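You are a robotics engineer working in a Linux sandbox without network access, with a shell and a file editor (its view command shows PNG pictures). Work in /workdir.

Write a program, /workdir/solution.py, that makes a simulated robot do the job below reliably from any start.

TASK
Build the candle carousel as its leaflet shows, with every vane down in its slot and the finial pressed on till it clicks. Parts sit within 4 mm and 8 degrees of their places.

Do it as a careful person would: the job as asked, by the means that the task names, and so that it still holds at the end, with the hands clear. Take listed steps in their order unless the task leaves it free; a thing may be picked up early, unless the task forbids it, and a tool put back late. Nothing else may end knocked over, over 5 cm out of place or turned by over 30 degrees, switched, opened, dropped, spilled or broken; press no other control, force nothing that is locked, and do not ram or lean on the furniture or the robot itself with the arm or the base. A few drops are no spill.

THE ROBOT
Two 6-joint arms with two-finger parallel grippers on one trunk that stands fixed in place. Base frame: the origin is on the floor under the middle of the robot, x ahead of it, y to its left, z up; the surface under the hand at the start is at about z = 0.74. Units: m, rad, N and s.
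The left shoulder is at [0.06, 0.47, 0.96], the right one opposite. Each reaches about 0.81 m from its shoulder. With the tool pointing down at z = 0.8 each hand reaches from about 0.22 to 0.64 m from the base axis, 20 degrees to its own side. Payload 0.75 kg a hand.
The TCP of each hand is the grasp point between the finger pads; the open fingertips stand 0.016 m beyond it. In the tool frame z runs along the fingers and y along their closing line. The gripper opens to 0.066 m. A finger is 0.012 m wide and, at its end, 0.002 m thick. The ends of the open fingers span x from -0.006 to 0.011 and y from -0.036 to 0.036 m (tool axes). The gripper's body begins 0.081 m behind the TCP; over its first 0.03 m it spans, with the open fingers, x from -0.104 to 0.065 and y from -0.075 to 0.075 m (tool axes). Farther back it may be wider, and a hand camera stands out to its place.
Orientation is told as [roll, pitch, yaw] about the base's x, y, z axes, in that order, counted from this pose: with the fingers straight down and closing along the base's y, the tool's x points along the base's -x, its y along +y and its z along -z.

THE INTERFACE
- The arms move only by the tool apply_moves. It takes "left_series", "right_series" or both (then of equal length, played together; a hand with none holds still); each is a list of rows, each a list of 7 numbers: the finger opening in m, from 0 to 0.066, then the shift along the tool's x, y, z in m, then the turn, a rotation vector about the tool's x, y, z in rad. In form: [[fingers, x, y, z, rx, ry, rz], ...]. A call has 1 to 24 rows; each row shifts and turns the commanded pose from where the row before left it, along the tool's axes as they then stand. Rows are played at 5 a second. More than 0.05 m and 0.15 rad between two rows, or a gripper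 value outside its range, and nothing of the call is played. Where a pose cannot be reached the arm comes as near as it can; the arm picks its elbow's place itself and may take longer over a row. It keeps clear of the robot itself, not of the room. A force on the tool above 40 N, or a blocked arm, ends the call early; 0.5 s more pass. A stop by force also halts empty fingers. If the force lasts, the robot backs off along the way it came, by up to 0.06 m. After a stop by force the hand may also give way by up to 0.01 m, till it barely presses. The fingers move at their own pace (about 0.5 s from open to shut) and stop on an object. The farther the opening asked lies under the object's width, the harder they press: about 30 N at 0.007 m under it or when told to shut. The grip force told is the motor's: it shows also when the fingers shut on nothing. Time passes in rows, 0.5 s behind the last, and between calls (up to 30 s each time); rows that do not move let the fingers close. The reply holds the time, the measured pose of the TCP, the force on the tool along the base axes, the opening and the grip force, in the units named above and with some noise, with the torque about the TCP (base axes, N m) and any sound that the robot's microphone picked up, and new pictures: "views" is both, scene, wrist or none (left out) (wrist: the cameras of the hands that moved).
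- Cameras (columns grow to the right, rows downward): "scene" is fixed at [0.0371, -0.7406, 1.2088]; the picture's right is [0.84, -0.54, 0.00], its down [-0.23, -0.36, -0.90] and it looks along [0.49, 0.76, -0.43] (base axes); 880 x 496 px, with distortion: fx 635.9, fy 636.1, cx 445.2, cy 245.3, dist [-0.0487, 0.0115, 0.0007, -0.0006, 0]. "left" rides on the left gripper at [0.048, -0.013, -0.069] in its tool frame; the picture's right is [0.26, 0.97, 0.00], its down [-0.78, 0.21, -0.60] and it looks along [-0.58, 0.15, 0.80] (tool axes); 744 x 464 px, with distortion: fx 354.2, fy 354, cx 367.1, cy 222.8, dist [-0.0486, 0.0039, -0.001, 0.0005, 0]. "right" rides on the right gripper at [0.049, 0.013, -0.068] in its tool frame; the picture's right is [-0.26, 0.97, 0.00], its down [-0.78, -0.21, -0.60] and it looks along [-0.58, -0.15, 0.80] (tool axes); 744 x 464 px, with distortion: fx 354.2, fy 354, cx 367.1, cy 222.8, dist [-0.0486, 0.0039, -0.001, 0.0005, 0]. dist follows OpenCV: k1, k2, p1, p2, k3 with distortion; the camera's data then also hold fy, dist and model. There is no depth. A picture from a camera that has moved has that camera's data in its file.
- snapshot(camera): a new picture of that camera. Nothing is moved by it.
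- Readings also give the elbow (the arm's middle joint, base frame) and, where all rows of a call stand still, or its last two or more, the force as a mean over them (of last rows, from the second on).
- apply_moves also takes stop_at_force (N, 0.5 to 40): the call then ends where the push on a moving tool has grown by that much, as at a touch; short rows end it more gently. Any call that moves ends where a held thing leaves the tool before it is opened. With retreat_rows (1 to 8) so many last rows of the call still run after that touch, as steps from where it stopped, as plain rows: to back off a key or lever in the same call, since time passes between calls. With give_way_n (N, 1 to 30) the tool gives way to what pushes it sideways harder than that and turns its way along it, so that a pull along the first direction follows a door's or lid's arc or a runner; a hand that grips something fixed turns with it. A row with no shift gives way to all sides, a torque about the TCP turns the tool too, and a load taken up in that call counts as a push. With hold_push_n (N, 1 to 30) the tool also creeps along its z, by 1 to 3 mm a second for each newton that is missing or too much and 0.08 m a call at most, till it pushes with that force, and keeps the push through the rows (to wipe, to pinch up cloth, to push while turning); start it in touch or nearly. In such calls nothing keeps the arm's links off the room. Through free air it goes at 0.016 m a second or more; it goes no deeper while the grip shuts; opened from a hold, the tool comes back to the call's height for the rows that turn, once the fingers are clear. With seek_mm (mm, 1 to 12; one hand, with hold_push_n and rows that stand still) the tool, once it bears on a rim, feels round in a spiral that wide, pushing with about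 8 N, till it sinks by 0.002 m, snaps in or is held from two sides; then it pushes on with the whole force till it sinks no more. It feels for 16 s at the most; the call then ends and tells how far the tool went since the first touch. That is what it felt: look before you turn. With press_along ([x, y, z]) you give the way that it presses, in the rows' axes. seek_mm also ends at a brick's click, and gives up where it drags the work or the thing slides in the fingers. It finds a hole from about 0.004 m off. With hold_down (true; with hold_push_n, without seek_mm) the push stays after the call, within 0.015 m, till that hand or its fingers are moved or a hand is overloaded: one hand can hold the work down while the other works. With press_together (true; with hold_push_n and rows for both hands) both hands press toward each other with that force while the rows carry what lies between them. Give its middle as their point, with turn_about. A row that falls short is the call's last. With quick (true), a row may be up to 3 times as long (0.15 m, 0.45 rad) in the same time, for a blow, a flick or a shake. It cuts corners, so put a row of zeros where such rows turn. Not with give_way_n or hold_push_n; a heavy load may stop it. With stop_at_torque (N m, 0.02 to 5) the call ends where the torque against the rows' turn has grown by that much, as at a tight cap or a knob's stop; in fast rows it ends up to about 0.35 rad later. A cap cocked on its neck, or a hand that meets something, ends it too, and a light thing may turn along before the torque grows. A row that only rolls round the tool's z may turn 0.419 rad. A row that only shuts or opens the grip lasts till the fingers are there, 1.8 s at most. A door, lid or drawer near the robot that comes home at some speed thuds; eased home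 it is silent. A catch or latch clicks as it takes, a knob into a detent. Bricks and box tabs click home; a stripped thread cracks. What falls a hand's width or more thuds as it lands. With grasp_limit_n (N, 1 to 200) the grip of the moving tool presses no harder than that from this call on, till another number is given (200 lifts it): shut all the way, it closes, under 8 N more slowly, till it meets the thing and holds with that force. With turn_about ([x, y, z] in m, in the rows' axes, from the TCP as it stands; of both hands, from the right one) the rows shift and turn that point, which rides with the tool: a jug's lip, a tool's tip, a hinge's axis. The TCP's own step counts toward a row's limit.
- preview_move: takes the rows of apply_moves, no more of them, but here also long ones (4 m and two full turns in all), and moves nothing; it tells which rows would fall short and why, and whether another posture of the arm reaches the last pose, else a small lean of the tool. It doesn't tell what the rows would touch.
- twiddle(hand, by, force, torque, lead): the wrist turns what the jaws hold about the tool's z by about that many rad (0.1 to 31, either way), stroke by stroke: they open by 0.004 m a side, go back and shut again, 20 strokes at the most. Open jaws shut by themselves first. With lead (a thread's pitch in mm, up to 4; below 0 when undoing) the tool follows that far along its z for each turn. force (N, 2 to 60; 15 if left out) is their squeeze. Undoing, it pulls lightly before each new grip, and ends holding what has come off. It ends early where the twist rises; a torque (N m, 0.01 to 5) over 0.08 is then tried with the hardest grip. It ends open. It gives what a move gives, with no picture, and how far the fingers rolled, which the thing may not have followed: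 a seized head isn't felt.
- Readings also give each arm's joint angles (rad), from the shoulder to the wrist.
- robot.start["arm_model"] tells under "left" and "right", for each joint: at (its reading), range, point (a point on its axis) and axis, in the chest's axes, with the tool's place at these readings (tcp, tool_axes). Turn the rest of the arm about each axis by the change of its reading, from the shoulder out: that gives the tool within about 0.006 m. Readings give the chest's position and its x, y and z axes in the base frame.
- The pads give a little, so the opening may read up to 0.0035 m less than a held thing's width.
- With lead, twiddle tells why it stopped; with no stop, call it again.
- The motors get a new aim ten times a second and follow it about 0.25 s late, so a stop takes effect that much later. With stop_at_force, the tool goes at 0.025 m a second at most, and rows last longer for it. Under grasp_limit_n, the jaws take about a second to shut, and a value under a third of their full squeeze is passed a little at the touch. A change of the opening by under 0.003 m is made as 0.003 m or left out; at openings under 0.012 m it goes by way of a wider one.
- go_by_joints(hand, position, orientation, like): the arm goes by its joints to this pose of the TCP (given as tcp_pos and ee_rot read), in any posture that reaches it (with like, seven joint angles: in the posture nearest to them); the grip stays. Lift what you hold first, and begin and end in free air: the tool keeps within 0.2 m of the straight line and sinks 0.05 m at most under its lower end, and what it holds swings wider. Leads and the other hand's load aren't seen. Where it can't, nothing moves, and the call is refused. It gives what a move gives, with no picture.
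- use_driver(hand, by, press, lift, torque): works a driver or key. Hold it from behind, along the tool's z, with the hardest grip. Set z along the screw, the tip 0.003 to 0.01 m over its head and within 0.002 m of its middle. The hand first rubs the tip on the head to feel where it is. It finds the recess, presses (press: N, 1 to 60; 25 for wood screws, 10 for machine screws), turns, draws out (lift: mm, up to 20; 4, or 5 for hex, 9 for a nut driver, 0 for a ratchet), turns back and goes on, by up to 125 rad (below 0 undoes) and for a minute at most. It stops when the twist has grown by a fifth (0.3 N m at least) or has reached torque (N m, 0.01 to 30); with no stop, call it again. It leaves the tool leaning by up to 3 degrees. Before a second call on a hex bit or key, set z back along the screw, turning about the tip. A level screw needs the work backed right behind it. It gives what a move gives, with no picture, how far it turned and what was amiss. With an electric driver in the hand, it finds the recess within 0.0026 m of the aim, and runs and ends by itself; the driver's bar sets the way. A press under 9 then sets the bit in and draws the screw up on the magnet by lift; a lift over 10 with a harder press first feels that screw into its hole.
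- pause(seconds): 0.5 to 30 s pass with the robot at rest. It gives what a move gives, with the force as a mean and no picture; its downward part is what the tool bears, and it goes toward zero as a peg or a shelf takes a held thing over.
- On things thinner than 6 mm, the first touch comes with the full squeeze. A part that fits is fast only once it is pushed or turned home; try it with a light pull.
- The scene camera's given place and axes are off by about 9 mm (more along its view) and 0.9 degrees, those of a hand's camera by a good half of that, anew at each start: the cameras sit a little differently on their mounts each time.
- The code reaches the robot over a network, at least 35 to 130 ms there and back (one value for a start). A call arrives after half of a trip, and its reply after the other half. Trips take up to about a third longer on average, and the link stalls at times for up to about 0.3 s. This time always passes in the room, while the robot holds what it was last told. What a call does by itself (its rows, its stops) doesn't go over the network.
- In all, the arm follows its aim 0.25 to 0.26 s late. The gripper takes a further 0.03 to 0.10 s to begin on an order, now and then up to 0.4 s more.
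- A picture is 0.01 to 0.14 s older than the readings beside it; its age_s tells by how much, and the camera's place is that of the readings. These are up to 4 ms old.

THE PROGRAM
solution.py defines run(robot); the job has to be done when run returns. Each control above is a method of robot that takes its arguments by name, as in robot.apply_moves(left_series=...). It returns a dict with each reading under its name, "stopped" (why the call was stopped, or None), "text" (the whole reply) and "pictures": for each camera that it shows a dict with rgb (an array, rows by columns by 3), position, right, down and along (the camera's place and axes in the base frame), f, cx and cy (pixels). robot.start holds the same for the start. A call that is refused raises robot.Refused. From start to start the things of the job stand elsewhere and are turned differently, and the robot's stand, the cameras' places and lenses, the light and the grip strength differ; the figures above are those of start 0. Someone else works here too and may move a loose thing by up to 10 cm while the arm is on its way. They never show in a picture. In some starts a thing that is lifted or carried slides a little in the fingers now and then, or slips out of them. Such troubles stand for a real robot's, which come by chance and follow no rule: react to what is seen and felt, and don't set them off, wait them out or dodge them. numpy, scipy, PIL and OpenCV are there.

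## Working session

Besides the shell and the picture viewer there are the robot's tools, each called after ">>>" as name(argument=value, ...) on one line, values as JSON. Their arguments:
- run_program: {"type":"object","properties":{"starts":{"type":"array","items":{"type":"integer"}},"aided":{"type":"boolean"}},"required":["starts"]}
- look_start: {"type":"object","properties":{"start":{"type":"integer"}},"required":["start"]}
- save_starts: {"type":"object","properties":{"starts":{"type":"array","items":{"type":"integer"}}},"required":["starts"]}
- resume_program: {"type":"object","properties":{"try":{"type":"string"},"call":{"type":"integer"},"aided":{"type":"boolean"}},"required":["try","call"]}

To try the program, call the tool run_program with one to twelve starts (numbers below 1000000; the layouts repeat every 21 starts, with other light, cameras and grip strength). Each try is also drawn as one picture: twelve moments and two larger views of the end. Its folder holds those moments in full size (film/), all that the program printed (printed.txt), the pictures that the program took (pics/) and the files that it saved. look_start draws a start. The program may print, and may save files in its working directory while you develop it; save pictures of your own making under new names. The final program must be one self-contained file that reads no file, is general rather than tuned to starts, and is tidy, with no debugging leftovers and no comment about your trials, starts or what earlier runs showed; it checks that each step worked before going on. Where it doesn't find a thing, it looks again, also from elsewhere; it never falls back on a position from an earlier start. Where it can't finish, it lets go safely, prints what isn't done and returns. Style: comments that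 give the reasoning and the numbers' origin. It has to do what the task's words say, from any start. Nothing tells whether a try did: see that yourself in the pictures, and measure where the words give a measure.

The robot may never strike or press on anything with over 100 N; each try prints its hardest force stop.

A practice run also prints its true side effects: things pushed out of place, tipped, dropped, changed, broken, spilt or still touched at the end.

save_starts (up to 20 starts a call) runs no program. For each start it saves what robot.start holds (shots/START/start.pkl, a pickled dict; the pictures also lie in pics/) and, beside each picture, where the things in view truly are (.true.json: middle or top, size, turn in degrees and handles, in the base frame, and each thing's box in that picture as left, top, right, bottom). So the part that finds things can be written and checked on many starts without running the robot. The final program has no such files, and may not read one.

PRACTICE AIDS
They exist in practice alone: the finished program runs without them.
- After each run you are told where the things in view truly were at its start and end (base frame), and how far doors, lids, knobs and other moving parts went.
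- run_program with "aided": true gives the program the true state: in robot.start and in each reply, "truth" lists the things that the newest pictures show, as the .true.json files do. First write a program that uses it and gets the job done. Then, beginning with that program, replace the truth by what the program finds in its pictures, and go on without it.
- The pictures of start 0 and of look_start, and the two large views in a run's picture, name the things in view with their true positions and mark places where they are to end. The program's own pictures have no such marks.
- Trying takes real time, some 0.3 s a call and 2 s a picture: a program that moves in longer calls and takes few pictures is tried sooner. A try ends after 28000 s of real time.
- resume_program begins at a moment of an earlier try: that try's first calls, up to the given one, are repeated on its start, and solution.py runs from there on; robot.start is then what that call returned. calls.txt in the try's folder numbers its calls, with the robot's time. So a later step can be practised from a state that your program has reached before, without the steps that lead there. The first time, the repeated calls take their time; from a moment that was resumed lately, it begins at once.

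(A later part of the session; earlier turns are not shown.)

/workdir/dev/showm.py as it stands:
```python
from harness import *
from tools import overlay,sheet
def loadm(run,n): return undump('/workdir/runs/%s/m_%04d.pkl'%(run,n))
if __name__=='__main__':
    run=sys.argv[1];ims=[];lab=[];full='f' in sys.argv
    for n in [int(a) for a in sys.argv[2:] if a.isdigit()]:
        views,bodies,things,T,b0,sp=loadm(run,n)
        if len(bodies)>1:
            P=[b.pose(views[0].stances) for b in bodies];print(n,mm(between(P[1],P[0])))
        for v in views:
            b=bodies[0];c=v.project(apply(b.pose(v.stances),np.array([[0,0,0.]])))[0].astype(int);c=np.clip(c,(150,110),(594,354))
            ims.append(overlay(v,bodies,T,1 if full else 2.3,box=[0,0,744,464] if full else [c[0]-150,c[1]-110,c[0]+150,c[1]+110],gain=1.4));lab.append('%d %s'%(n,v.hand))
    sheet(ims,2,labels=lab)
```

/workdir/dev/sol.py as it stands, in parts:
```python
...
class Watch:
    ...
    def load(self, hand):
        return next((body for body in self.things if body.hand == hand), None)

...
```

```bash
cd /workdir; cat > dev/t_miss2.py <<'E'
from harness import *
import pickle
s,a,b=map(int,sys.argv[1:4])
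M=pickle.load(open('/workdir/runs/%s_start%d/moves.pkl'%(sys.argv[4] if len(sys.argv)>4 else '022',s),'rb'))
np.set_printoptions(precision=0)
for m in M:
    if a<=m['n']<=b: print(m['n'],m['h'][0],'q',np.array2string(m['q'],precision=2),'miss',(m['path'][-1]-m['q'])*1e3,'way',m['way'],'L',np.where(m['way']>0,m['L'][1],m['L'][-1])*1e3,len(m['aims']),'' if m['learn'] else 'nl')
E
./py dev/t_miss2.py 8 108 131; grep -E '^ *(11[6-9]|12[0-9]) ' runs/022_start8/log.txt | cut -c1-150;  ./py dev/t_miss2.py 4 575 660 | grep ' r '|head -40
```

```text
109 r q [ 0.01 -0.39  1.74 -0.04  1.32 -0.07] miss [ 1.  1.  2. -5. -3.  2.] way [-1. -1.  1. -1.  1.  1.] L [-1. -2. -2.  2.  0. -2.] 29 
112 l q [-1.28  0.69  1.32  0.09  0.47 -0.22] miss [ -2.   3.   1.  11.   1. -13.] way [-1.  1. -1.  1. -1. -1.] L [ 1. -1. -1.  1.  0.  1.] 23 
114 l q [-1.28  0.86  1.25  0.12  0.37 -0.25] miss [ -3.   6.  -6.  12.   3. -10.] way [ 1.  1. -1.  1. -1. -1.] L [ 1. -0. -1.  2.  0.  0.] 6 
116 l q [-1.28  0.94  1.14  0.13  0.38 -0.26] miss [-2. 15.  2.  2.  1.  5.] way [ 1.  1. -1.  1.  1. -1.] L [ 1.  1. -2.  3. -1. -1.] 10 
117 l q [-1.28  0.94  1.14  0.12  0.38 -0.27] miss [-1. 14. -0. -1.  4. 19.] way [ 0.  1.  0. -1.  1.  1.] L [ 0.  2. -2. -4. -1. -0.] 2 
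118 l q [-1.27  0.93  1.18  0.14  0.3  -0.29] miss [-2.  9.  7.  7. 13. 26.] way [ 0.  0.  1.  1. -1.  0.] L [ 0. -2. -1.  3.  1.  0.] 2 
119 l q [-1.27  0.93  1.18  0.13  0.31 -0.33] miss [-0. 12. -3. -4.  9. 61.] way [ 0.  1.  0. -1.  1.  1.] L [ 0.  3. -2. -4. -0.  1.] 2 
120 l q [-1.27  0.93  1.18  0.13  0.31 -0.34] miss [ 2. 13. -2.  2.  2. 58.] way [ 0.  1.  0. -1.  0.  1.] L [ 0.  4. -2. -5.  2.  2.] 2 
122 l q [-1.27  0.86  1.2   0.11  0.35 -0.36] miss [ -0.  11. -10.  -9.   8.  45.] way [ 0. -1.  1. -1.  1.  1.] L [ 0. -2.  0. -4.  1.  3.] 11 nl
125 l q [-0.61  0.64  1.61 -1.04  0.53  1.37] miss [ -7.  11. -54.  74.  21. -49.] way [ 1.  1. -1. -1. -1.  1.] L [ 1.  5. -2. -4.  2.  3.] 31 
127 r q [ 0.68  0.8   1.34  0.99  0.76 -1.41] miss [-2.  4. -5. -1.  2. -1.] way [ 1.  1. -1.  1. -1. -1.] L [-0.  3. -4.  4.  1. -1.] 26 
130 l q [-0.61  0.66  1.61 -1.07  0.52  1.42] miss [ -5.  13. -60.  78.  16. -54.] way [-1.  1. -1.  1.  1. -1.] L [ 0.  6. -3.  4.  1.  0.] 6 
 116  280    straight l [ 1.8 -2.9 10.4] F [ 2.1 -2.6  2. ] o 34.0
 120  298    settle l 4 8.42 [-0.5 -2.6  7.9]
 121  300    fingers l 0.0->24.4 33.0
 122  303    straight l [0.4 0.3 4.1] F [-3.2 10.4 -1.9] o 24.4
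 123  303    fit l 1 tree 0.92/144 [ 0.8 -1.6  0.7 -0.1 -0.5  0. ]
 123  303  mount tree left [36.  0.  5.] tilt 40
 129  318    fit l 2 tree 0.97/269 d0.3 platter 0.87/647 d0.6 rel [ 44.6   3.9  22.    0.7  -2.1 129.2] [-1.3  0.3  1.1]
 129  318    fit l 2 tree 0.97/269 d0.0 platter 0.87/648 d0.0 rel [ 44.6   3.9  22.    0.7  -2.1 129.2] [-1.3  0.3  1.1]
575 r q [ 0.69  0.31  1.96 -0.6   1.    2.05] miss [ 5. -8.  2.  0.  8. -7.] way [-1. -1.  1. -1. -1.  1.] L [ 2.  4. -5. -2. 11. 20.] 23 
577 r q [ 0.67  0.49  2.   -0.71  0.83  2.19] miss [ -1.  -9.   2.   4.   0. -11.] way [-1.  1.  1. -1. -1.  1.] L [ 3.  7. -4. -2. 12. 19.] 6 
579 r q [ 0.66  0.48  2.   -0.7   0.83  2.18] miss [-1. -9.  3.  1.  2. -1.] way [-1. -1.  1.  1. -1. -1.] L [ 3.  3. -4.  5. 12. -8.] 3 
580 r q [ 0.63  0.54  2.   -0.75  0.77  2.22] miss [ -0.  -7.   3.   3.   2. -11.] way [-1.  1.  1. -1. -1.  1.] L [ 2.  6. -3. -1. 13. 18.] 8 
581 r q [ 0.64  0.54  1.99 -0.77  0.78  2.24] miss [ 2. -0.  5.  3.  5. -5.] way [ 1.  0.  0. -1.  1.  1.] L [  1.   2. -23.  -0.   8.  17.] 2 
582 r q [ 0.63  0.54  1.99 -0.75  0.79  2.22] miss [ 3.  0.  2. -4.  1.  4.] way [-1.  0.  0.  1.  1. -1.] L [  2.   2. -23.   5.   9.  -8.] 2 
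584 r q [ 0.63  0.47  1.97 -0.7   0.85  2.15] miss [-0. -9. 18. -3.  4.  3.] way [ 0. -1. -1.  1.  1. -1.] L [  3.   2. -23.   4.   9.  -7.] 10 nl
587 r q [ 0.82  0.78  0.76  0.16  1.06 -0.26] miss [  1.  15. -10. -15.   6.  16.] way [ 1.  1. -1.  1.  1. -1.] L [  2.   5. -23.   4.   9.  -7.] 31 
591 r q [ 0.83  0.78  0.79  0.15  1.03 -0.24] miss [ -1.  13.  -8. -11.   1.   6.] way [ 1.  1.  1. -1. -1.  1.] L [ 2.  6. -3.  0. 13. 16.] 7 
592 r q [ 0.83  0.78  0.79  0.15  1.02 -0.25] miss [  0.   7.  -4. -10.   3.  14.] way [ 0.  1.  0. -1. -1.  1.] L [  3.   7. -24.  -1.  13.  17.] 2 
593 r q [ 0.83  0.78  0.8   0.15  1.01 -0.26] miss [ -0.   5. -12.  -9.  12.  10.] way [ 0.  1.  0. -1.  0.  1.] L [  3.   8. -24.  -2.  14.  18.] 2 
594 r q [ 0.83  0.78  0.79  0.15  1.02 -0.26] miss [  0.   1.  11. -12.  -8.  13.] way [ 0.  0.  0. -1.  0.  1.] L [  3.   2. -24.  -3.  14.  19.] 2 
595 r q [ 0.83  0.78  0.79  0.15  1.02 -0.25] miss [-0.  6.  3. -6. -3.  4.] way [ 0.  1.  0. -1.  1.  1.] L [  3.   9. -24.  -4.  10.  20.] 2 
596 r q [ 0.83  0.78  0.8   0.15  1.02 -0.25] miss [-0.  5. -9. -7.  7.  6.] way [ 0.  1.  0. -1.  0.  1.] L [  3.  10. -24.  -5.  14.  21.] 2 
597 r q [ 0.83  0.78  0.79  0.15  1.02 -0.25] miss [-0. -0. 11. -8. -5.  7.] way [ 0.  0.  0. -1.  0.  1.] L [  3.   2. -24.  -6.  14.  22.] 2 
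598 r q [ 0.83  0.78  0.8   0.15  1.02 -0.26] miss [  0.   3. -16.  -8.  11.  11.] way [ 0.  1.  0. -1.  1.  1.] L [  3.  11. -24.  -7.  10.  23.] 2 
599 r q [ 0.83  0.77  0.8   0.15  1.   -0.26] miss [  0.  12.   4. -10.  10.  11.] way [ 0. -1.  0. -1. -1.  1.] L [  3.   2. -24.  -8.  14.  24.] 2 
603 r q [ 0.83  0.8   0.8   0.15  1.   -0.26] miss [-0. -1.  0. -0.  2.  0.] way [0. 1. 0. 0. 0. 0.] L [  3.  12. -24.  -9.  15.  -6.] 15 nl
606 r q [ 0.83  0.8   0.84  0.16  0.96 -0.25] miss [  1.   7. -13.  -6.  14.  -3.] way [ 1.  1.  1. -1. -1.  1.] L [ 2. 12. -4. -9. 15. 25.] 9 nl
610 r q [ 0.82  0.72  0.92  0.17  0.97 -0.27] miss [  1.  10. -19.  -7.   7.   8.] way [-1. -1.  1.  1.  1. -1.] L [ 3.  3. -4.  3. 11. -6.] 9 nl
614 r q [-0.02 -0.39  1.77  0.04  1.27 -0.01] miss [ 20.  -9. -11. -14.  11.  15.] way [-1. -1.  1. -1.  1.  1.] L [ 3.  3. -4. -9. 11. 25.] 24 
629 r q [1.02 0.77 1.12 0.88 0.6  0.34] miss [ -3.   1.   2. -22. -11.  38.] way [-1.  1. -1. -1. -1. -1.] L [  4.  12. -24. -10.  15.  -6.] 33 
632 r q [1.01 0.84 1.06 1.04 0.59 0.19] miss [  1.  14.   2. -32. -10.  35.] way [-1.  1. -1.  1. -1. -1.] L [  3.  12. -24.   3.  14.  -5.] 10 
633 r q [1.02 0.84 1.11 1.05 0.55 0.18] miss [  2.   1.  -6.  -7. -13.   9.] way [ 1.  0.  1.  0. -1.  0.] L [  2.   2.  -5. -11.  13.  -4.] 2 
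634 r q [1.02 0.84 1.1  1.09 0.54 0.2 ] miss [ -1.  -0.   2. -30. -13. -10.] way [ 1.  0.  0.  1. -1.  0.] L [  2.   2. -23.   2.  12.  -4.] 2 
635 r q [1.02 0.84 1.1  1.07 0.54 0.21] miss [ -1.  -0.   2. -23. -11. -11.] way [ 0.  0.  0. -1. -1.  0.] L [  4.   2. -23. -11.  11.  -4.] 2 
636 r q [1.02 0.84 1.1  1.07 0.53 0.16] miss [ -2.   0.  -0. -34.  -8.  39.] way [ 0.  0.  0. -1. -1. -1.] L [  4.   2. -23. -12.  10.  -4.] 2 
637 r q [1.02 0.84 1.1  1.07 0.54 0.16] miss [ -2.   0.  -0. -24. -10.  27.] way [-1.  0.  0. -1. -1.  1.] L [  4.   2. -23. -13.   9.  26.] 2 
640 r q [1.   0.75 1.23 1.14 0.56 0.06] miss [ -1.   5. -11. -28. -16.  35.] way [-1. -1.  1.  1.  1. -1.] L [ 3.  2. -6.  1. 12. -3.] 9 nl
642 r q [-0.02 -0.38  1.76  0.04  1.27 -0.02] miss [ 18. -12.  -3. -18.   8.  27.] way [-1. -1.  1. -1.  1. -1.] L [  3.   2.  -6. -14.  12.  -3.] 26 
645 r q [ 0.74  0.4   1.49  0.72  0.55 -0.79] miss [  2.  -8.   5. -30.  -2.  41.] way [ 1.  1. -1.  1. -1. -1.] L [  2.  13. -23.   1.   8.  -2.] 20 
648 r q [-0.02 -0.38  1.76  0.04  1.27 -0.01] miss [ 18. -13.  -4. -15.  10.  15.] way [-1. -1.  1. -1.  1.  1.] L [  4.   1.  -6. -15.  13.  27.] 20 
653 r q [ 1.29  0.71  1.12 -0.52  0.85 -1.4 ] miss [ -7.  10. -22.  23.  21. -25.] way [-1.  1. -1. -1. -1.  1.] L [  5.  12. -23. -16.   8.  28.] 34 
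656 r q [ 1.28  0.75  1.1  -0.51  0.78 -1.41] miss [-18.  21.  -8.   8.  21.  -6.] way [-1.  1. -1.  1. -1. -1.] L [  4.  13. -24.   0.   9.  -1.] 10 
657 r q [ 1.27  0.75  1.16 -0.52  0.73 -1.4 ] miss [ -7.   1. -21.   7.  17. -13.] way [-1.  0.  1.  0. -1.  1.] L [  3.  -0.  -7. -15.  10.  27.] 2 
659 r q [ 1.28  0.75  1.16 -0.61  0.73 -1.33] miss [ -1.  -1.   3.  20.   0. -24.] way [ 1.  0.  0. -1.  0.  1.] L [  2.  -0. -25. -15.  11.  26.] 2 
660 r q [ 1.28  0.75  1.15 -0.61  0.72 -1.34] miss [ 0. -1.  5. 14.  9.  7.] way [0. 0. 0. 1. 1. 0.] L [  2.  -0. -25.   1.  14.  -2.] 2 
```

```bash
cd /workdir; ./py dev/t_miss2.py 9 634 650 | cut -c1-150; grep -E '^ *(63[2-9]|64[0-9]|650) ' runs/022_start9/log.txt | cut -c1-170; echo; grep -E '^ *(8[4-6][0-9]) ' runs/022_start3/log.txt | cut -c1-170;  grep -E '^ *(9[3-5][0-9]) ' runs/022_start3/log.txt | cut -c1-170
```

```text
634 l q [-0.38  0.64  1.66 -0.64  1.25  0.98] miss [-0. -1. -6.  1.  4. -2.] way [ 0. -1.  1.  1.  1. -1.] L [ 1.  3. -4.  5.  2. -2.] 10 nl
637 l q [-0.98  1.08  0.75 -1.12  0.78  0.59] miss [ 0. -1.  7. -3.  1.  3.] way [-1.  1. -1. -1. -1. -1.] L [  1.   7. -12.   1.   1.  -2.] 29 
639 r q [ 0.06  0.32  2.14  1.25  1.24 -0.84] miss [-0. -5.  7.  2. -6.  1.] way [ 1.  1.  1.  1. -1. -1.] L [ 0.  2. -7.  0.  4.  5.] 19 
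642 r q [ 0.08  0.35  2.14  1.3   1.2  -0.87] miss [29. -0.  4. -3. -4.  7.] way [ 1.  1.  1.  1. -1. -1.] L [ 0.  1. -6.  1.  3.  5.] 8 
643 r q [ 0.08  0.35  2.14  1.29  1.21 -0.87] miss [26. -0.  4.  4. -3.  1.] way [ 1.  0.  0. -1.  0.  1.] L [ 1.  0. -6. -3.  3.  3.] 2 
644 r q [ 0.09  0.36  2.14  1.29  1.21 -0.87] miss [25.  2.  0.  0.  0.  4.] way [1. 1. 0. 0. 0. 1.] L [ 2.  1. -6. -2.  3.  3.] 2 
645 r q [ 0.09  0.36  2.14  1.29  1.2  -0.87] miss [24.  0.  0.  1.  2. -1.] way [1. 0. 0. 0. 0. 0.] L [ 3.  0. -6. -2.  3.  6.] 2 
646 r q [ 0.09  0.36  2.14  1.29  1.2  -0.87] miss [25.  0. -0.  0.  0.  2.] way [1. 0. 0. 0. 0. 1.] L [ 4.  0. -6. -2.  3.  4.] 2 
647 r q [ 0.09  0.36  2.14  1.29  1.2  -0.87] miss [24.  0.  0. -0.  1.  5.] way [1. 0. 0. 0. 0. 1.] L [ 5.  0. -6. -2.  3.  4.] 2 
650 r q [ 0.03  0.33  2.12  1.23  1.26 -0.84] miss [-1. -6.  6.  4. -6. -1.] way [-1. -1. -1. -1.  1.  1.] L [ 3.  0. -6. -2.  3.  5.] 9 nl
 632 1474    settle l 2 0.73 [-0.3 -0.6  0.2]
 633 1475    fingers l 0.0->1.2 32.4
 634 1478    straight l [-1.4  0.7 -1.5] F [-5.3  1.2 -2.2] o 1.2
 635 1478    fit l 1 vane 0.99/34 [ 0.6 -0.8  0.1  0.7  0.2  0.2]
 635 1478  handover left [ 327.5 -186.7  855.6] w 6.2 at [ 5.5  0.  10.1]
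 638 1492    fingers r 14.2->14.0 0.0
 641 1497    fit r 2 vane 0.56/183 [-1.   0.1  1.4 -0.3  0.8  0.8] [-0.5  1.4  1.8]
 641 1497    fit r 2 vane 0.91/182 [ 0.4 -0.3 -1.6  0.3 -1.1  0.2] [-2.6 -0.5  0.8]
 642 1500    straight r [ 7.2 -8.2  1.4] F [  0.8 -13.5   3.8] o 13.8
 647 1514    settle r 5 9.08 [ 5.5 -7.2  0.2]
 648 1515    fingers r 0.0->0.0 23.8
 649 1516    fingers r 14.2->13.8 0.0
 650 1519    straight r [ 0.1  0.5 -0.4] F [ 4.5 -0.9 -2.2] o 14.0
 650 1519   TROUBLE the fingers did not get the vane ['bring', 'hand_over', 'shut_on']
 650 1519  handover left [ 345.8 -129.8  845.5] w 6.2 at [ 5.5  0.  10.1]

 841 1875    fit r 2 vane 0.92/221 [ 0.  -0.5  0.1  0.2  0.  -0.3] [0.1 0.3 0. ]
 841 1875    fit r 1 vane 0.96/92 [ 0.  -0.  -0.  -0.   0.  -0.1]
 842 1878    straight r [-0.4  0.9  2.6] F [ 5.2 19.  -1.6] o 20.8
 843 1880    settle r 1 0.83 [ 0.4 -0.2  0.7]
 844 1882    fingers r 0.0->1.3 33.0
 845 1885    straight r [-0.3  1.5  3.6] F [ 1.3  3.9 -1.1] o 1.3
 846 1885    fit r 1 vane 0.55/85 [ 1.5  3.   3.4 -8.6  2.6 -3.4]
 846 1885    fit r 1 vane 0.96/68 [-0.6 -3.8 -1.9  0.1 -1.5  3. ]
 846 1885  handover right [ 344.2 -170.6  843.6] w 6.2 at [ 5.3  0.  11.2]
 849 1896    fingers l 14.2->13.2 0.0
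 853 1904    fit l 2 vane 0.59/143 [ 1.5 -1.1 -0.7  0.1 -0.6  1.1] [-1.8 -1.1 -1.1]
 854 1908    straight l [ 0.2  0.2 -1.2] F [  0.6 -12.6  -0.2] o 13.2
 858 1914    settle l 4 0.66 [-0.4  0.3 -0.4]
 859 1915    fingers l 0.0->6.7 33.3
 860 1916    fingers r 13.0->12.5 0.0
 861 1919    straight r [-1.8 -0.2 -1.3] F [-2.1 -1.3 -2.6] o 12.5
 863 1919    fit l 2 vane 0.40/120 [ 2.3  0.2 -0.4  0.3 -3.3 -1. ] [-0.2  1.1  0.1]
 863 1919   TROUBLE the vane does not lie in the hand as expected ['bring', 'hand_over', 'track']
 863 1919  handover left [ 304.9 -102.8  842.3] w 2.2 at [68.3 -0.9 11.4]
 866 1928    fingers r 13.0->12.5 0.0
 930 2063    settle l 1 0.30 [-0.3  0.1  0.1]
 931 2064    fingers l 0.0->1.3 33.1
 932 2067    straight l [-2.2  1.4  0.7] F [-3.7  1.4 -1.1] o 1.3
 933 2067    fit l 1 vane 0.83/73 [ 0.5  0.1 -0.1 -0.3 -0.5 -0.8]
 933 2067    fit l 1 vane 0.90/69 [ 0.6  5.2  3.2  7.3  0.9 -4.9]
 933 2067  handover left [409.7 156.9 843.2] w 6.2 at [ 5.3  0.  11.2]
 936 2076    fingers r 14.2->13.5 0.0
 941 2091    fit r 2 vane 0.42/185 [ 0.2  1.   0.8 -0.6  0.2  0.1] [-0.9  2.1 -1.2]
 941 2091    fit r 2 vane 0.67/186 [-0.1 -0.5 -0.1 -2.5  0.4  0.4] [-0.2  1.5 -0.7]
 942 2095    straight r [-0.8  0.9 -0.6] F [-0.1 -1.4 -1.3] o 13.5
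 943 2096    settle r 1 0.38 [ 0.4 -0.1 -0. ]
 944 2098    fingers r 0.0->9.0 33.1
 945 2099    fingers l 13.0->13.2 0.0
 946 2102    straight l [ 1.   0.8 -0.9] F [ 0.5  0.8 -0.7] o 13.2
 948 2102    fit r 2 vane 0.47/239 [ 0.7  0.6 -0.  -0.7  2.1 -0.6] [ 0.3  0.3 -1.6]
 948 2102    fit r 2 vane 0.91/192 [ 0.6 -0.   0.2  0.4 -0.3  0.1] [ 0.  -0.3  0. ]
 948 2102  handover right [ 301.2 -179.5  883.9] w 2.2 at [33.   0.  11.9]
 952 2122    ! apply_moves stopped in row 10 (right hand): the held thing left the tool; the commanded pose is now the measured one ['heard: thud, thud, thud', 'stopped i
 952 2122   TROUBLE stopped in row 10 (right hand): the held thing left the tool; the commanded pose is now the measured one ['bring', 'hand_over', 'go', 'follow', 'play'
 952 2122 Traceback (most recent call last):
 952 2122 FAILED RuntimeError('enough')
 952 2122 cpu 141
 952 2122 mounted 16 troubles 9
```

```bash
cd /workdir; ./py dev/showm.py 022_start3 941 948 853 863
```

```text
(no output)
```

View /workdir/v/a.png

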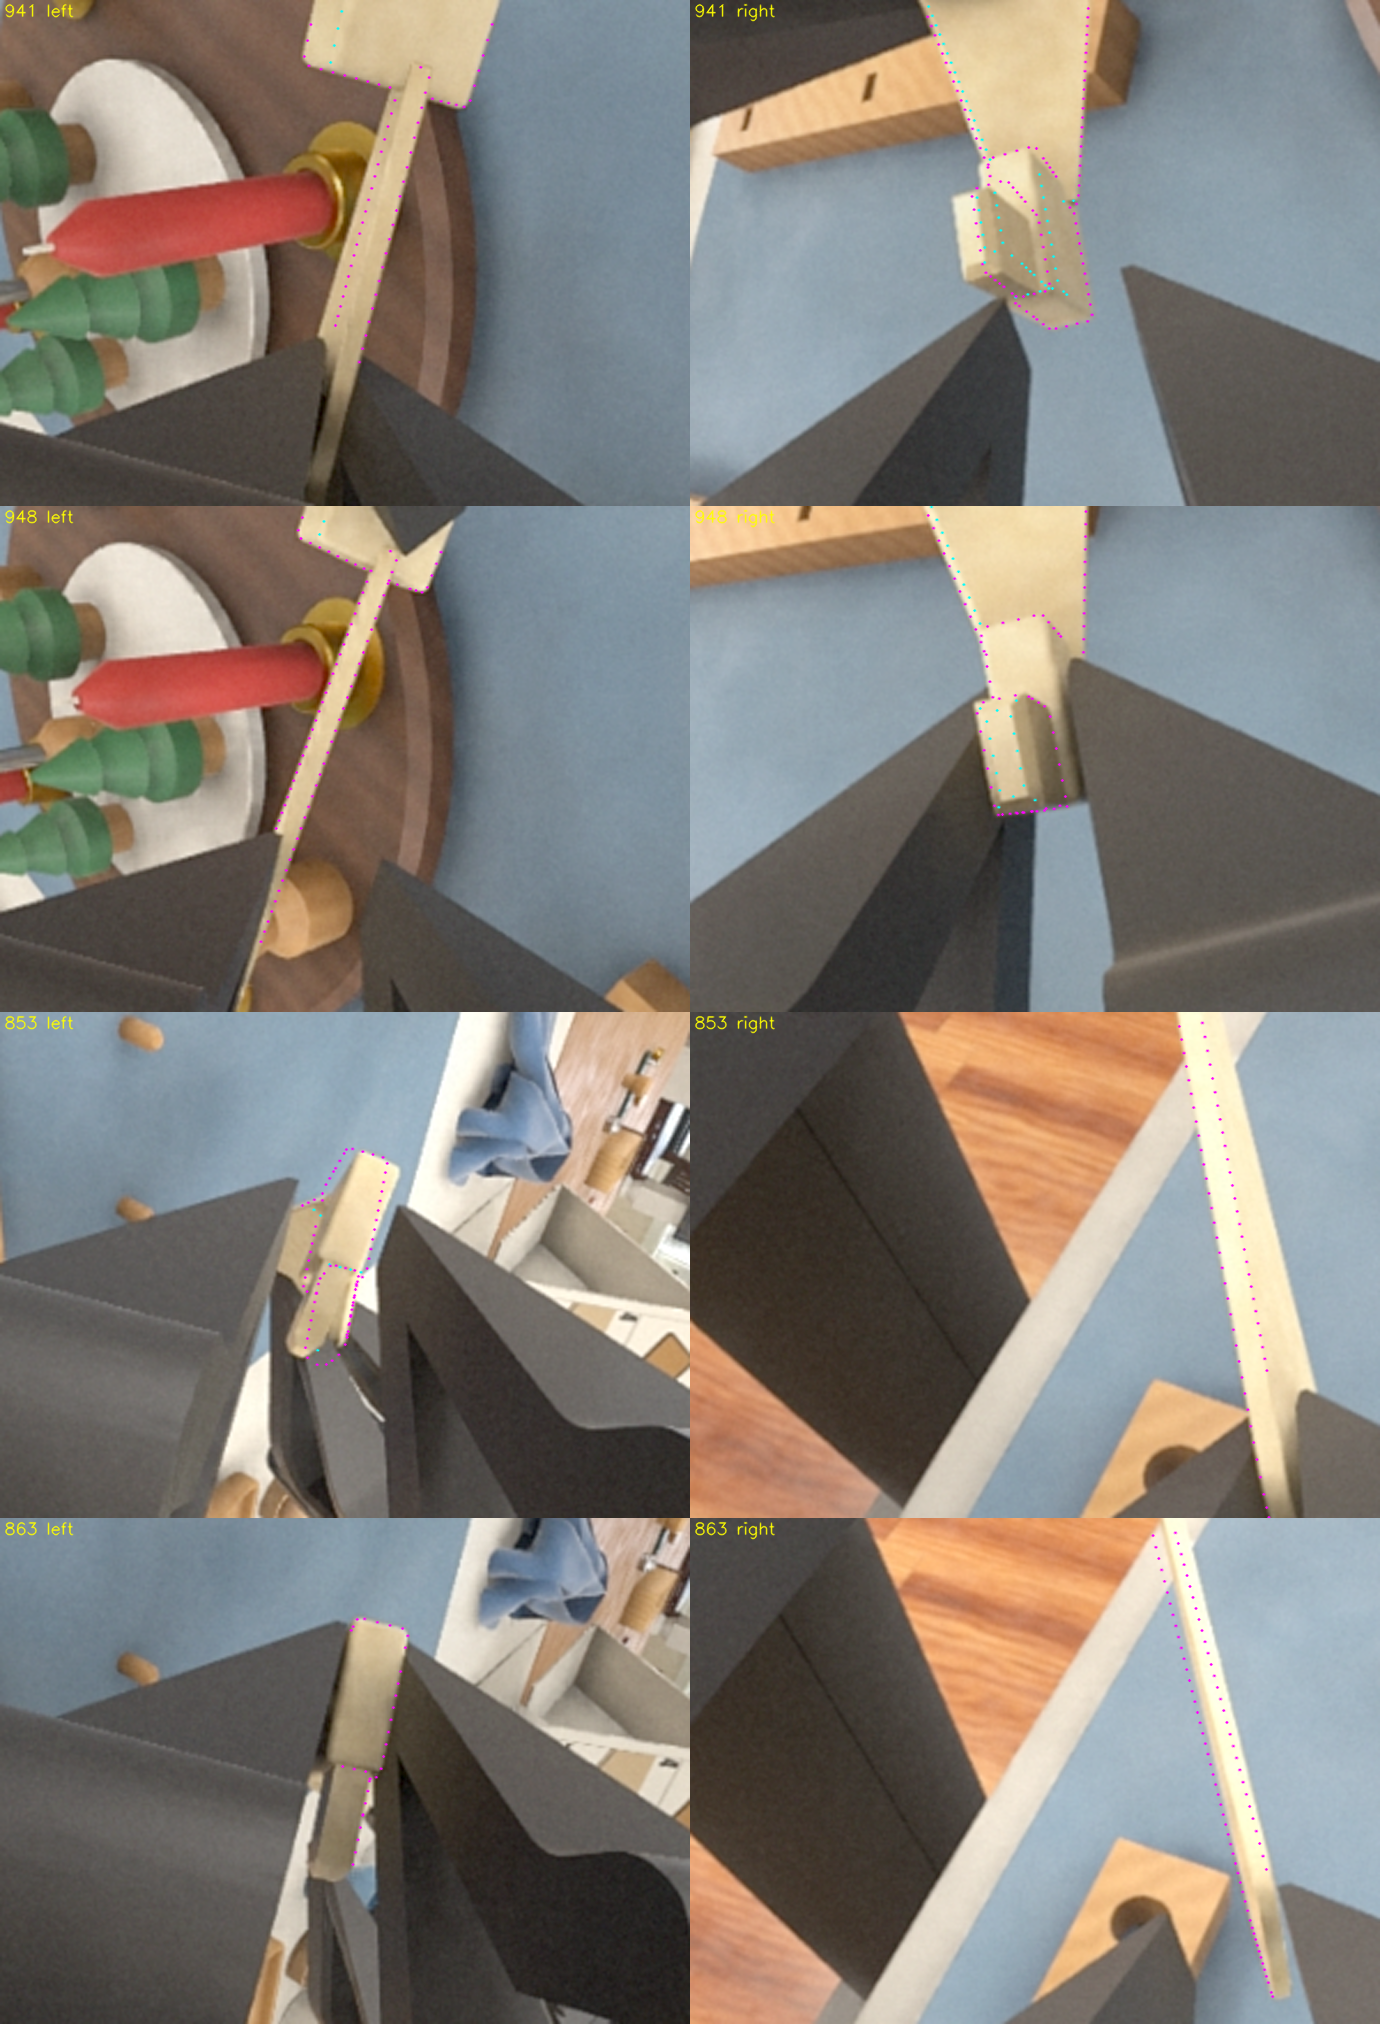

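```bash
cd /workdir; grep -E '^ *(12[1-4][0-9]) ' runs/022_start4/log.txt | cut -c1-170 | tail -32; ls runs/022_start4/m_12[34]*; ./py dev/showm.py 022_start4 1234 1237
```

```text
1218 2986    fit r 2 finial 0.74/163 d0.2 hub 0.64/60 d3.1 rel [  0.4   0.1  23.5   3.5   0.7 -52.3] [ 0.9 -1.2 -2.1]
1219 2989    press 5 F [-1.9 -2.6  1.2] [-5.4 -1.6  8.3] snaps 0
1221 2989    fit r 2 finial 0.88/173 d0.3 hub 0.59/77 d3.0 rel [ -2.3   4.6  32.    2.9   2.2 -55.4] [ 1.  -1.1 -1.3]
1221 2989    fit r 2 hub 0.75/59 [-0.2 -0.6 -0.2 -1.1  1.5 -2.1] [ 0.1 -0.7 -1.6]
1221 2989    fit r 2 hub 0.16/70 [-0.1  3.1  1.3  0.6  1.  -0.2] [ 0.2 -0.5 -0.7]
1221 2989    fit r 2 hub 0.15/82 [ 0.4  1.7  2.8 -2.2  1.6 -3.7] [-0.2  1.4 -1.1]
1221 2989    fit r 2 hub 0.42/75 [-0.6  0.4 -0.2 -0.8  1.  13.5] [ 0.3  0.  -0.9]
1221 2989    fit r 2 finial 0.88/173 d0.2 hub 0.81/57 d0.3 rel [ -3.1   4.9  32.5   3.4   1.  -52.7] [ 1.3 -1.1 -1.9]
1222 2993    press 8 F [0.9 2.5 2.2] [-7.2 -1.7  1.3] snaps 0
1224 2993    fit r 2 finial 0.87/176 d0.4 hub 0.77/80 d1.1 rel [ -3.6   5.3  34.5   5.4   3.6 -52.2] [ 0.8 -0.7 -1.3]
1225 2996    press 12 F [-4.4 -4.9  1.1] [-7.4 -2.8 -4.5] snaps 0
1227 2996    fit r 2 finial 0.87/164 d0.6 hub 0.75/62 d1.1 rel [ -3.4   5.1  30.7   4.5   3.3 -53. ] [ 0.3 -1.  -0.3]
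1228 2999    press 16 F [-14.3 -16.2   2. ] [-7.7 -5.5 -0.7] snaps 0
1230 2999    fit r 2 finial 0.82/163 d0.6 hub 0.64/75 d2.9 rel [ -3.2   5.2  30.8   3.9   4.6 -53.1] [ 0.8 -1.9 -1.3]
1231 3002    press 21 F [-5.1 -5.5  8.8] [-8.9 -7.3 -4.9] snaps 0
1233 3002    fit r 2 finial 0.55/150 d4.0 hub 0.37/74 d2.6 rel [ -5.1   6.7  27.9   2.1  -4.7 -57.2] [ 0.9 -0.3 -2. ]
1233 3002    fit r 2 finial 0.75/156 d0.3 hub 0.55/96 d2.6 rel [ -3.    5.4  28.    1.1 -14.1 -54.6] [-0.2 -1.3 -0.3]
1233 3002    fit r 2 hub 0.85/80 [-0.  -0.3 -0.1 -0.4  0.1 -0.9] [ 0.1 -0.3 -0.2]
1233 3002    fit r 2 hub 0.19/99 [ 0.5  2.3  2.6  0.3 -0.6  0.4] [ 1.4 -0.1  0.1]
1233 3002    fit r 2 hub 0.22/74 [-0.3  1.2  1.2  1.2  0.5  1. ] [ 0.3 -0.5 -0.4]
1233 3002    fit r 2 hub 0.18/87 [-1.8 -0.  -1.  -0.2  0.3  3.1] [0.6 0.6 0.6]
1233 3002    fit r 2 finial 0.80/153 d0.8 hub 0.83/82 d0.6 rel [ -3.9   6.   29.2   1.7 -14.1 -53.9] [ 0.4 -0.8 -0.9]
1234 3006    press 26 F [-10.8 -11.1  19.1] [-44.1 -47.  -17.2] snaps 0
1236 3006    fit r 2 finial 0.30/150 d1.0 hub 0.11/84 d1.0 rel [-61.2  35.7  15.5   2.9   5.8 -51.2] [1.4 0.3 0.9]
1236 3006    fit r 2 finial 0.37/159 d0.9 hub 0.11/79 d1.4 rel [-67.7  40.5  17.9   2.9  17.7 -52.7] [0.9 0.1 0.2]
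1237 3011    straight r [-5.  -7.6  9.6] F [-12.7 -15.4  -5.4] o 16.4
1237 3011   TROUBLE the finial does not lie in the hand as expected ['bring', 'run', 'press_home', 'look', 'track']
1237 3011  handover right [ 303.2 -143.1  858.7] w 14.2 at [-1.7  0.   4. ]
1242 3028    fingers l 22.2->22.4 0.2
1246 3036    fit l 2 finial 0.26/197 [ 0.3  0.4  1.1 -1.1 -0.1 -0. ] [-1.5  1.6 -0.6]
1246 3036   TROUBLE the finial does not lie in the hand as expected ['bring', 'hand_over', 'track']
1246 3036  handover right [401.7 -87.1 861.7] w 14.2 at [-1.   0.   3.3]
runs/022_start4/m_1230.pkl
runs/022_start4/m_1233.pkl
runs/022_start4/m_1236.pkl
runs/022_start4/m_1246.pklTraceback (most recent call last):
  File "/workdir/dev/showm.py", line 7, in <module>
    views,bodies,things,T,b0,sp=loadm(run,n)
                                ~~~~~^^^^^^^
  File "/workdir/dev/showm.py", line 3, in loadm
    def loadm(run,n): return undump('/workdir/runs/%s/m_%04d.pkl'%(run,n))
                             ~~~~~~^^^^^^^^^^^^^^^^^^^^^^^^^^^^^^^^^^^^^^^
  File "/workdir/dev/harness.py", line 27, in undump
    return U(open(f,'rb')).load()
             ~~~~^^^^^^^^
FileNotFoundError: [Errno 2] No such file or directory: '/workdir/runs/022_start4/m_1234.pkl'
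```

View /workdir/v/a.png

```text
The path /workdir/v/a.png does not exist. Please provide a valid path.
```

```bash
cd /workdir; grep -E '^ *(9[4-9][0-9]|10[0-2][0-9]) ' runs/022_start1/log.txt | grep -v 'fit . 2 platter'| cut -c1-170 | head -32; ls runs/022_start1/m_09[5-9]*|tr '\n' ' '
```

```text
 940 2279    fit r 2 hub 1.00/252 [-0.  -0.  -0.1 -0.2  0.3 -0. ] [0. 0. 0.]
 940 2279    fit r 1 hub 1.00/126 [-0.  -0.  -0.  -0.   0.3 -0. ]
 941 2282    straight r [ 0.3  1.6 -1.1] F [-2.1 -2.5 -1.7] o 61.9
 942 2285    settle r 1 0.63 [-0.2 -0.5  0.1]
 943 2286    fingers r 0.0->53.2 30.9
 944 2289    straight r [1.9 1.6 0.6] F [ 7.1  6.3 -1.7] o 53.2
 945 2289    fit r 1 hub 1.00/126 [ 0.4 -0.6 -0.  -0.2 -0.2  0.2]
 945 2289  handover right [320.9 192.  869.8] w 54.0 at [-0.3  0.2 11.1]
 948 2298    fingers l 62.0->62.2 0.0
 952 2304    fit l 2 hub 0.75/336 [ 0.   0.  -0.   0.3 -0.1  0. ] [ 1.4 -1.5  0.3]
 953 2308    straight l [-3.2  0.1 -0.5] F [-1.5 -1.4 -1.4] o 62.2
 958 2318    settle l 5 0.92 [ 0.8 -0.4  0.2]
 959 2319    fingers l 0.0->53.2 31.1
 960 2320    fingers r 62.4->62.2 0.0
 961 2323    straight r [-3.4  1.5  1.7] F [ 0.3  2.2 -0.8] o 62.2
 963 2323    fit l 2 hub 0.76/360 [ 0.5  0.3  0.3  0.2 -0.   0.2] [ 1.3 -1.2  0.2]
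 963 2323  mount hub left [  0.   0. 147.] tilt 23
 971 2348    fit l 2 hub 0.64/409 d0.1 platter 0.87/187 d1.0 rel [  2.3  -1.7 176.7  -0.2  -0.1  30.1] [0.1 0.1 0.1]
 971 2348    fit l 2 hub 0.65/409 d0.0 platter 0.88/185 d0.1 rel [  2.3  -1.7 176.6  -0.2  -0.1  30.1] [0.1 0.1 0.1]
 972 2351    straight l [-2.1  1.8 -2.3] F [-5.4  2.5 -2.8] o 53.2
 980 2372    settle l 8 0.41 [0.3 0.1 1.1]
 982 2372    fit l 2 hub 0.64/411 d0.0 platter 0.89/175 d1.0 rel [  5.4  -1.  168.4   1.    2.6  28.9] [0.1 0.3 0.1]
 990 2399    settle l 8 1.59 [1.  1.2 1. ]
 992 2399    fit l 2 hub 0.65/411 d0.1 platter 0.80/171 d1.4 rel [  5.5  -2.1 168.3   2.1   4.1  32. ] [0.4 0.5 0.2]
1000 2426    settle l 8 2.37 [1.6 1.7 0.6]
1002 2426    fit l 2 hub 0.65/412 d0.1 platter 0.78/176 d3.0 rel [  5.6  -2.5 168.4   1.6   5.2  31.2] [ 0.4  0.3 -0.3]
1003 2431    sink 9.4 [ 0.1 -0.2 -5.1] F [-6.9  8.3  2.4]
1005 2431    fit l 2 hub 0.65/414 d0.4 platter 0.77/171 d0.2 rel [  6.4  -3.3 163.7   1.7   3.8  31. ] [ 0.5  0.3 -0.2]
1006 2436    sink -4.3 [-0.6  0.1  0.2] F [ 1.2  1.1 -0.8]
1007 2438    straight l [ 0.3  3.9 -2.6] F [2.5 2.4 1.4] o 53.0
1008 2441    settle l 1 0.21 [ 0.   0.  -0.8]
1010 2441    fit l 2 hub 0.66/418 d0.0 platter 0.74/176 d4.1 rel [  6.7  -3.3 163.5   2.8   4.6  30.9] [ 0.4  0.5 -0.2]
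runs/022_start1/m_0952.pkl runs/022_start1/m_0963.pkl runs/022_start1/m_0971.pkl runs/022_start1/m_0982.pkl runs/022_start1/m_0992.pkl 
```

```bash
cd /workdir; ./py dev/showm.py 022_start1 971 1002 f
```

```text
971 [  2.34  -1.67 176.62  -0.15  -0.12  30.14]
1002 [  5.56  -2.52 168.36   1.58   5.18  31.18]
```

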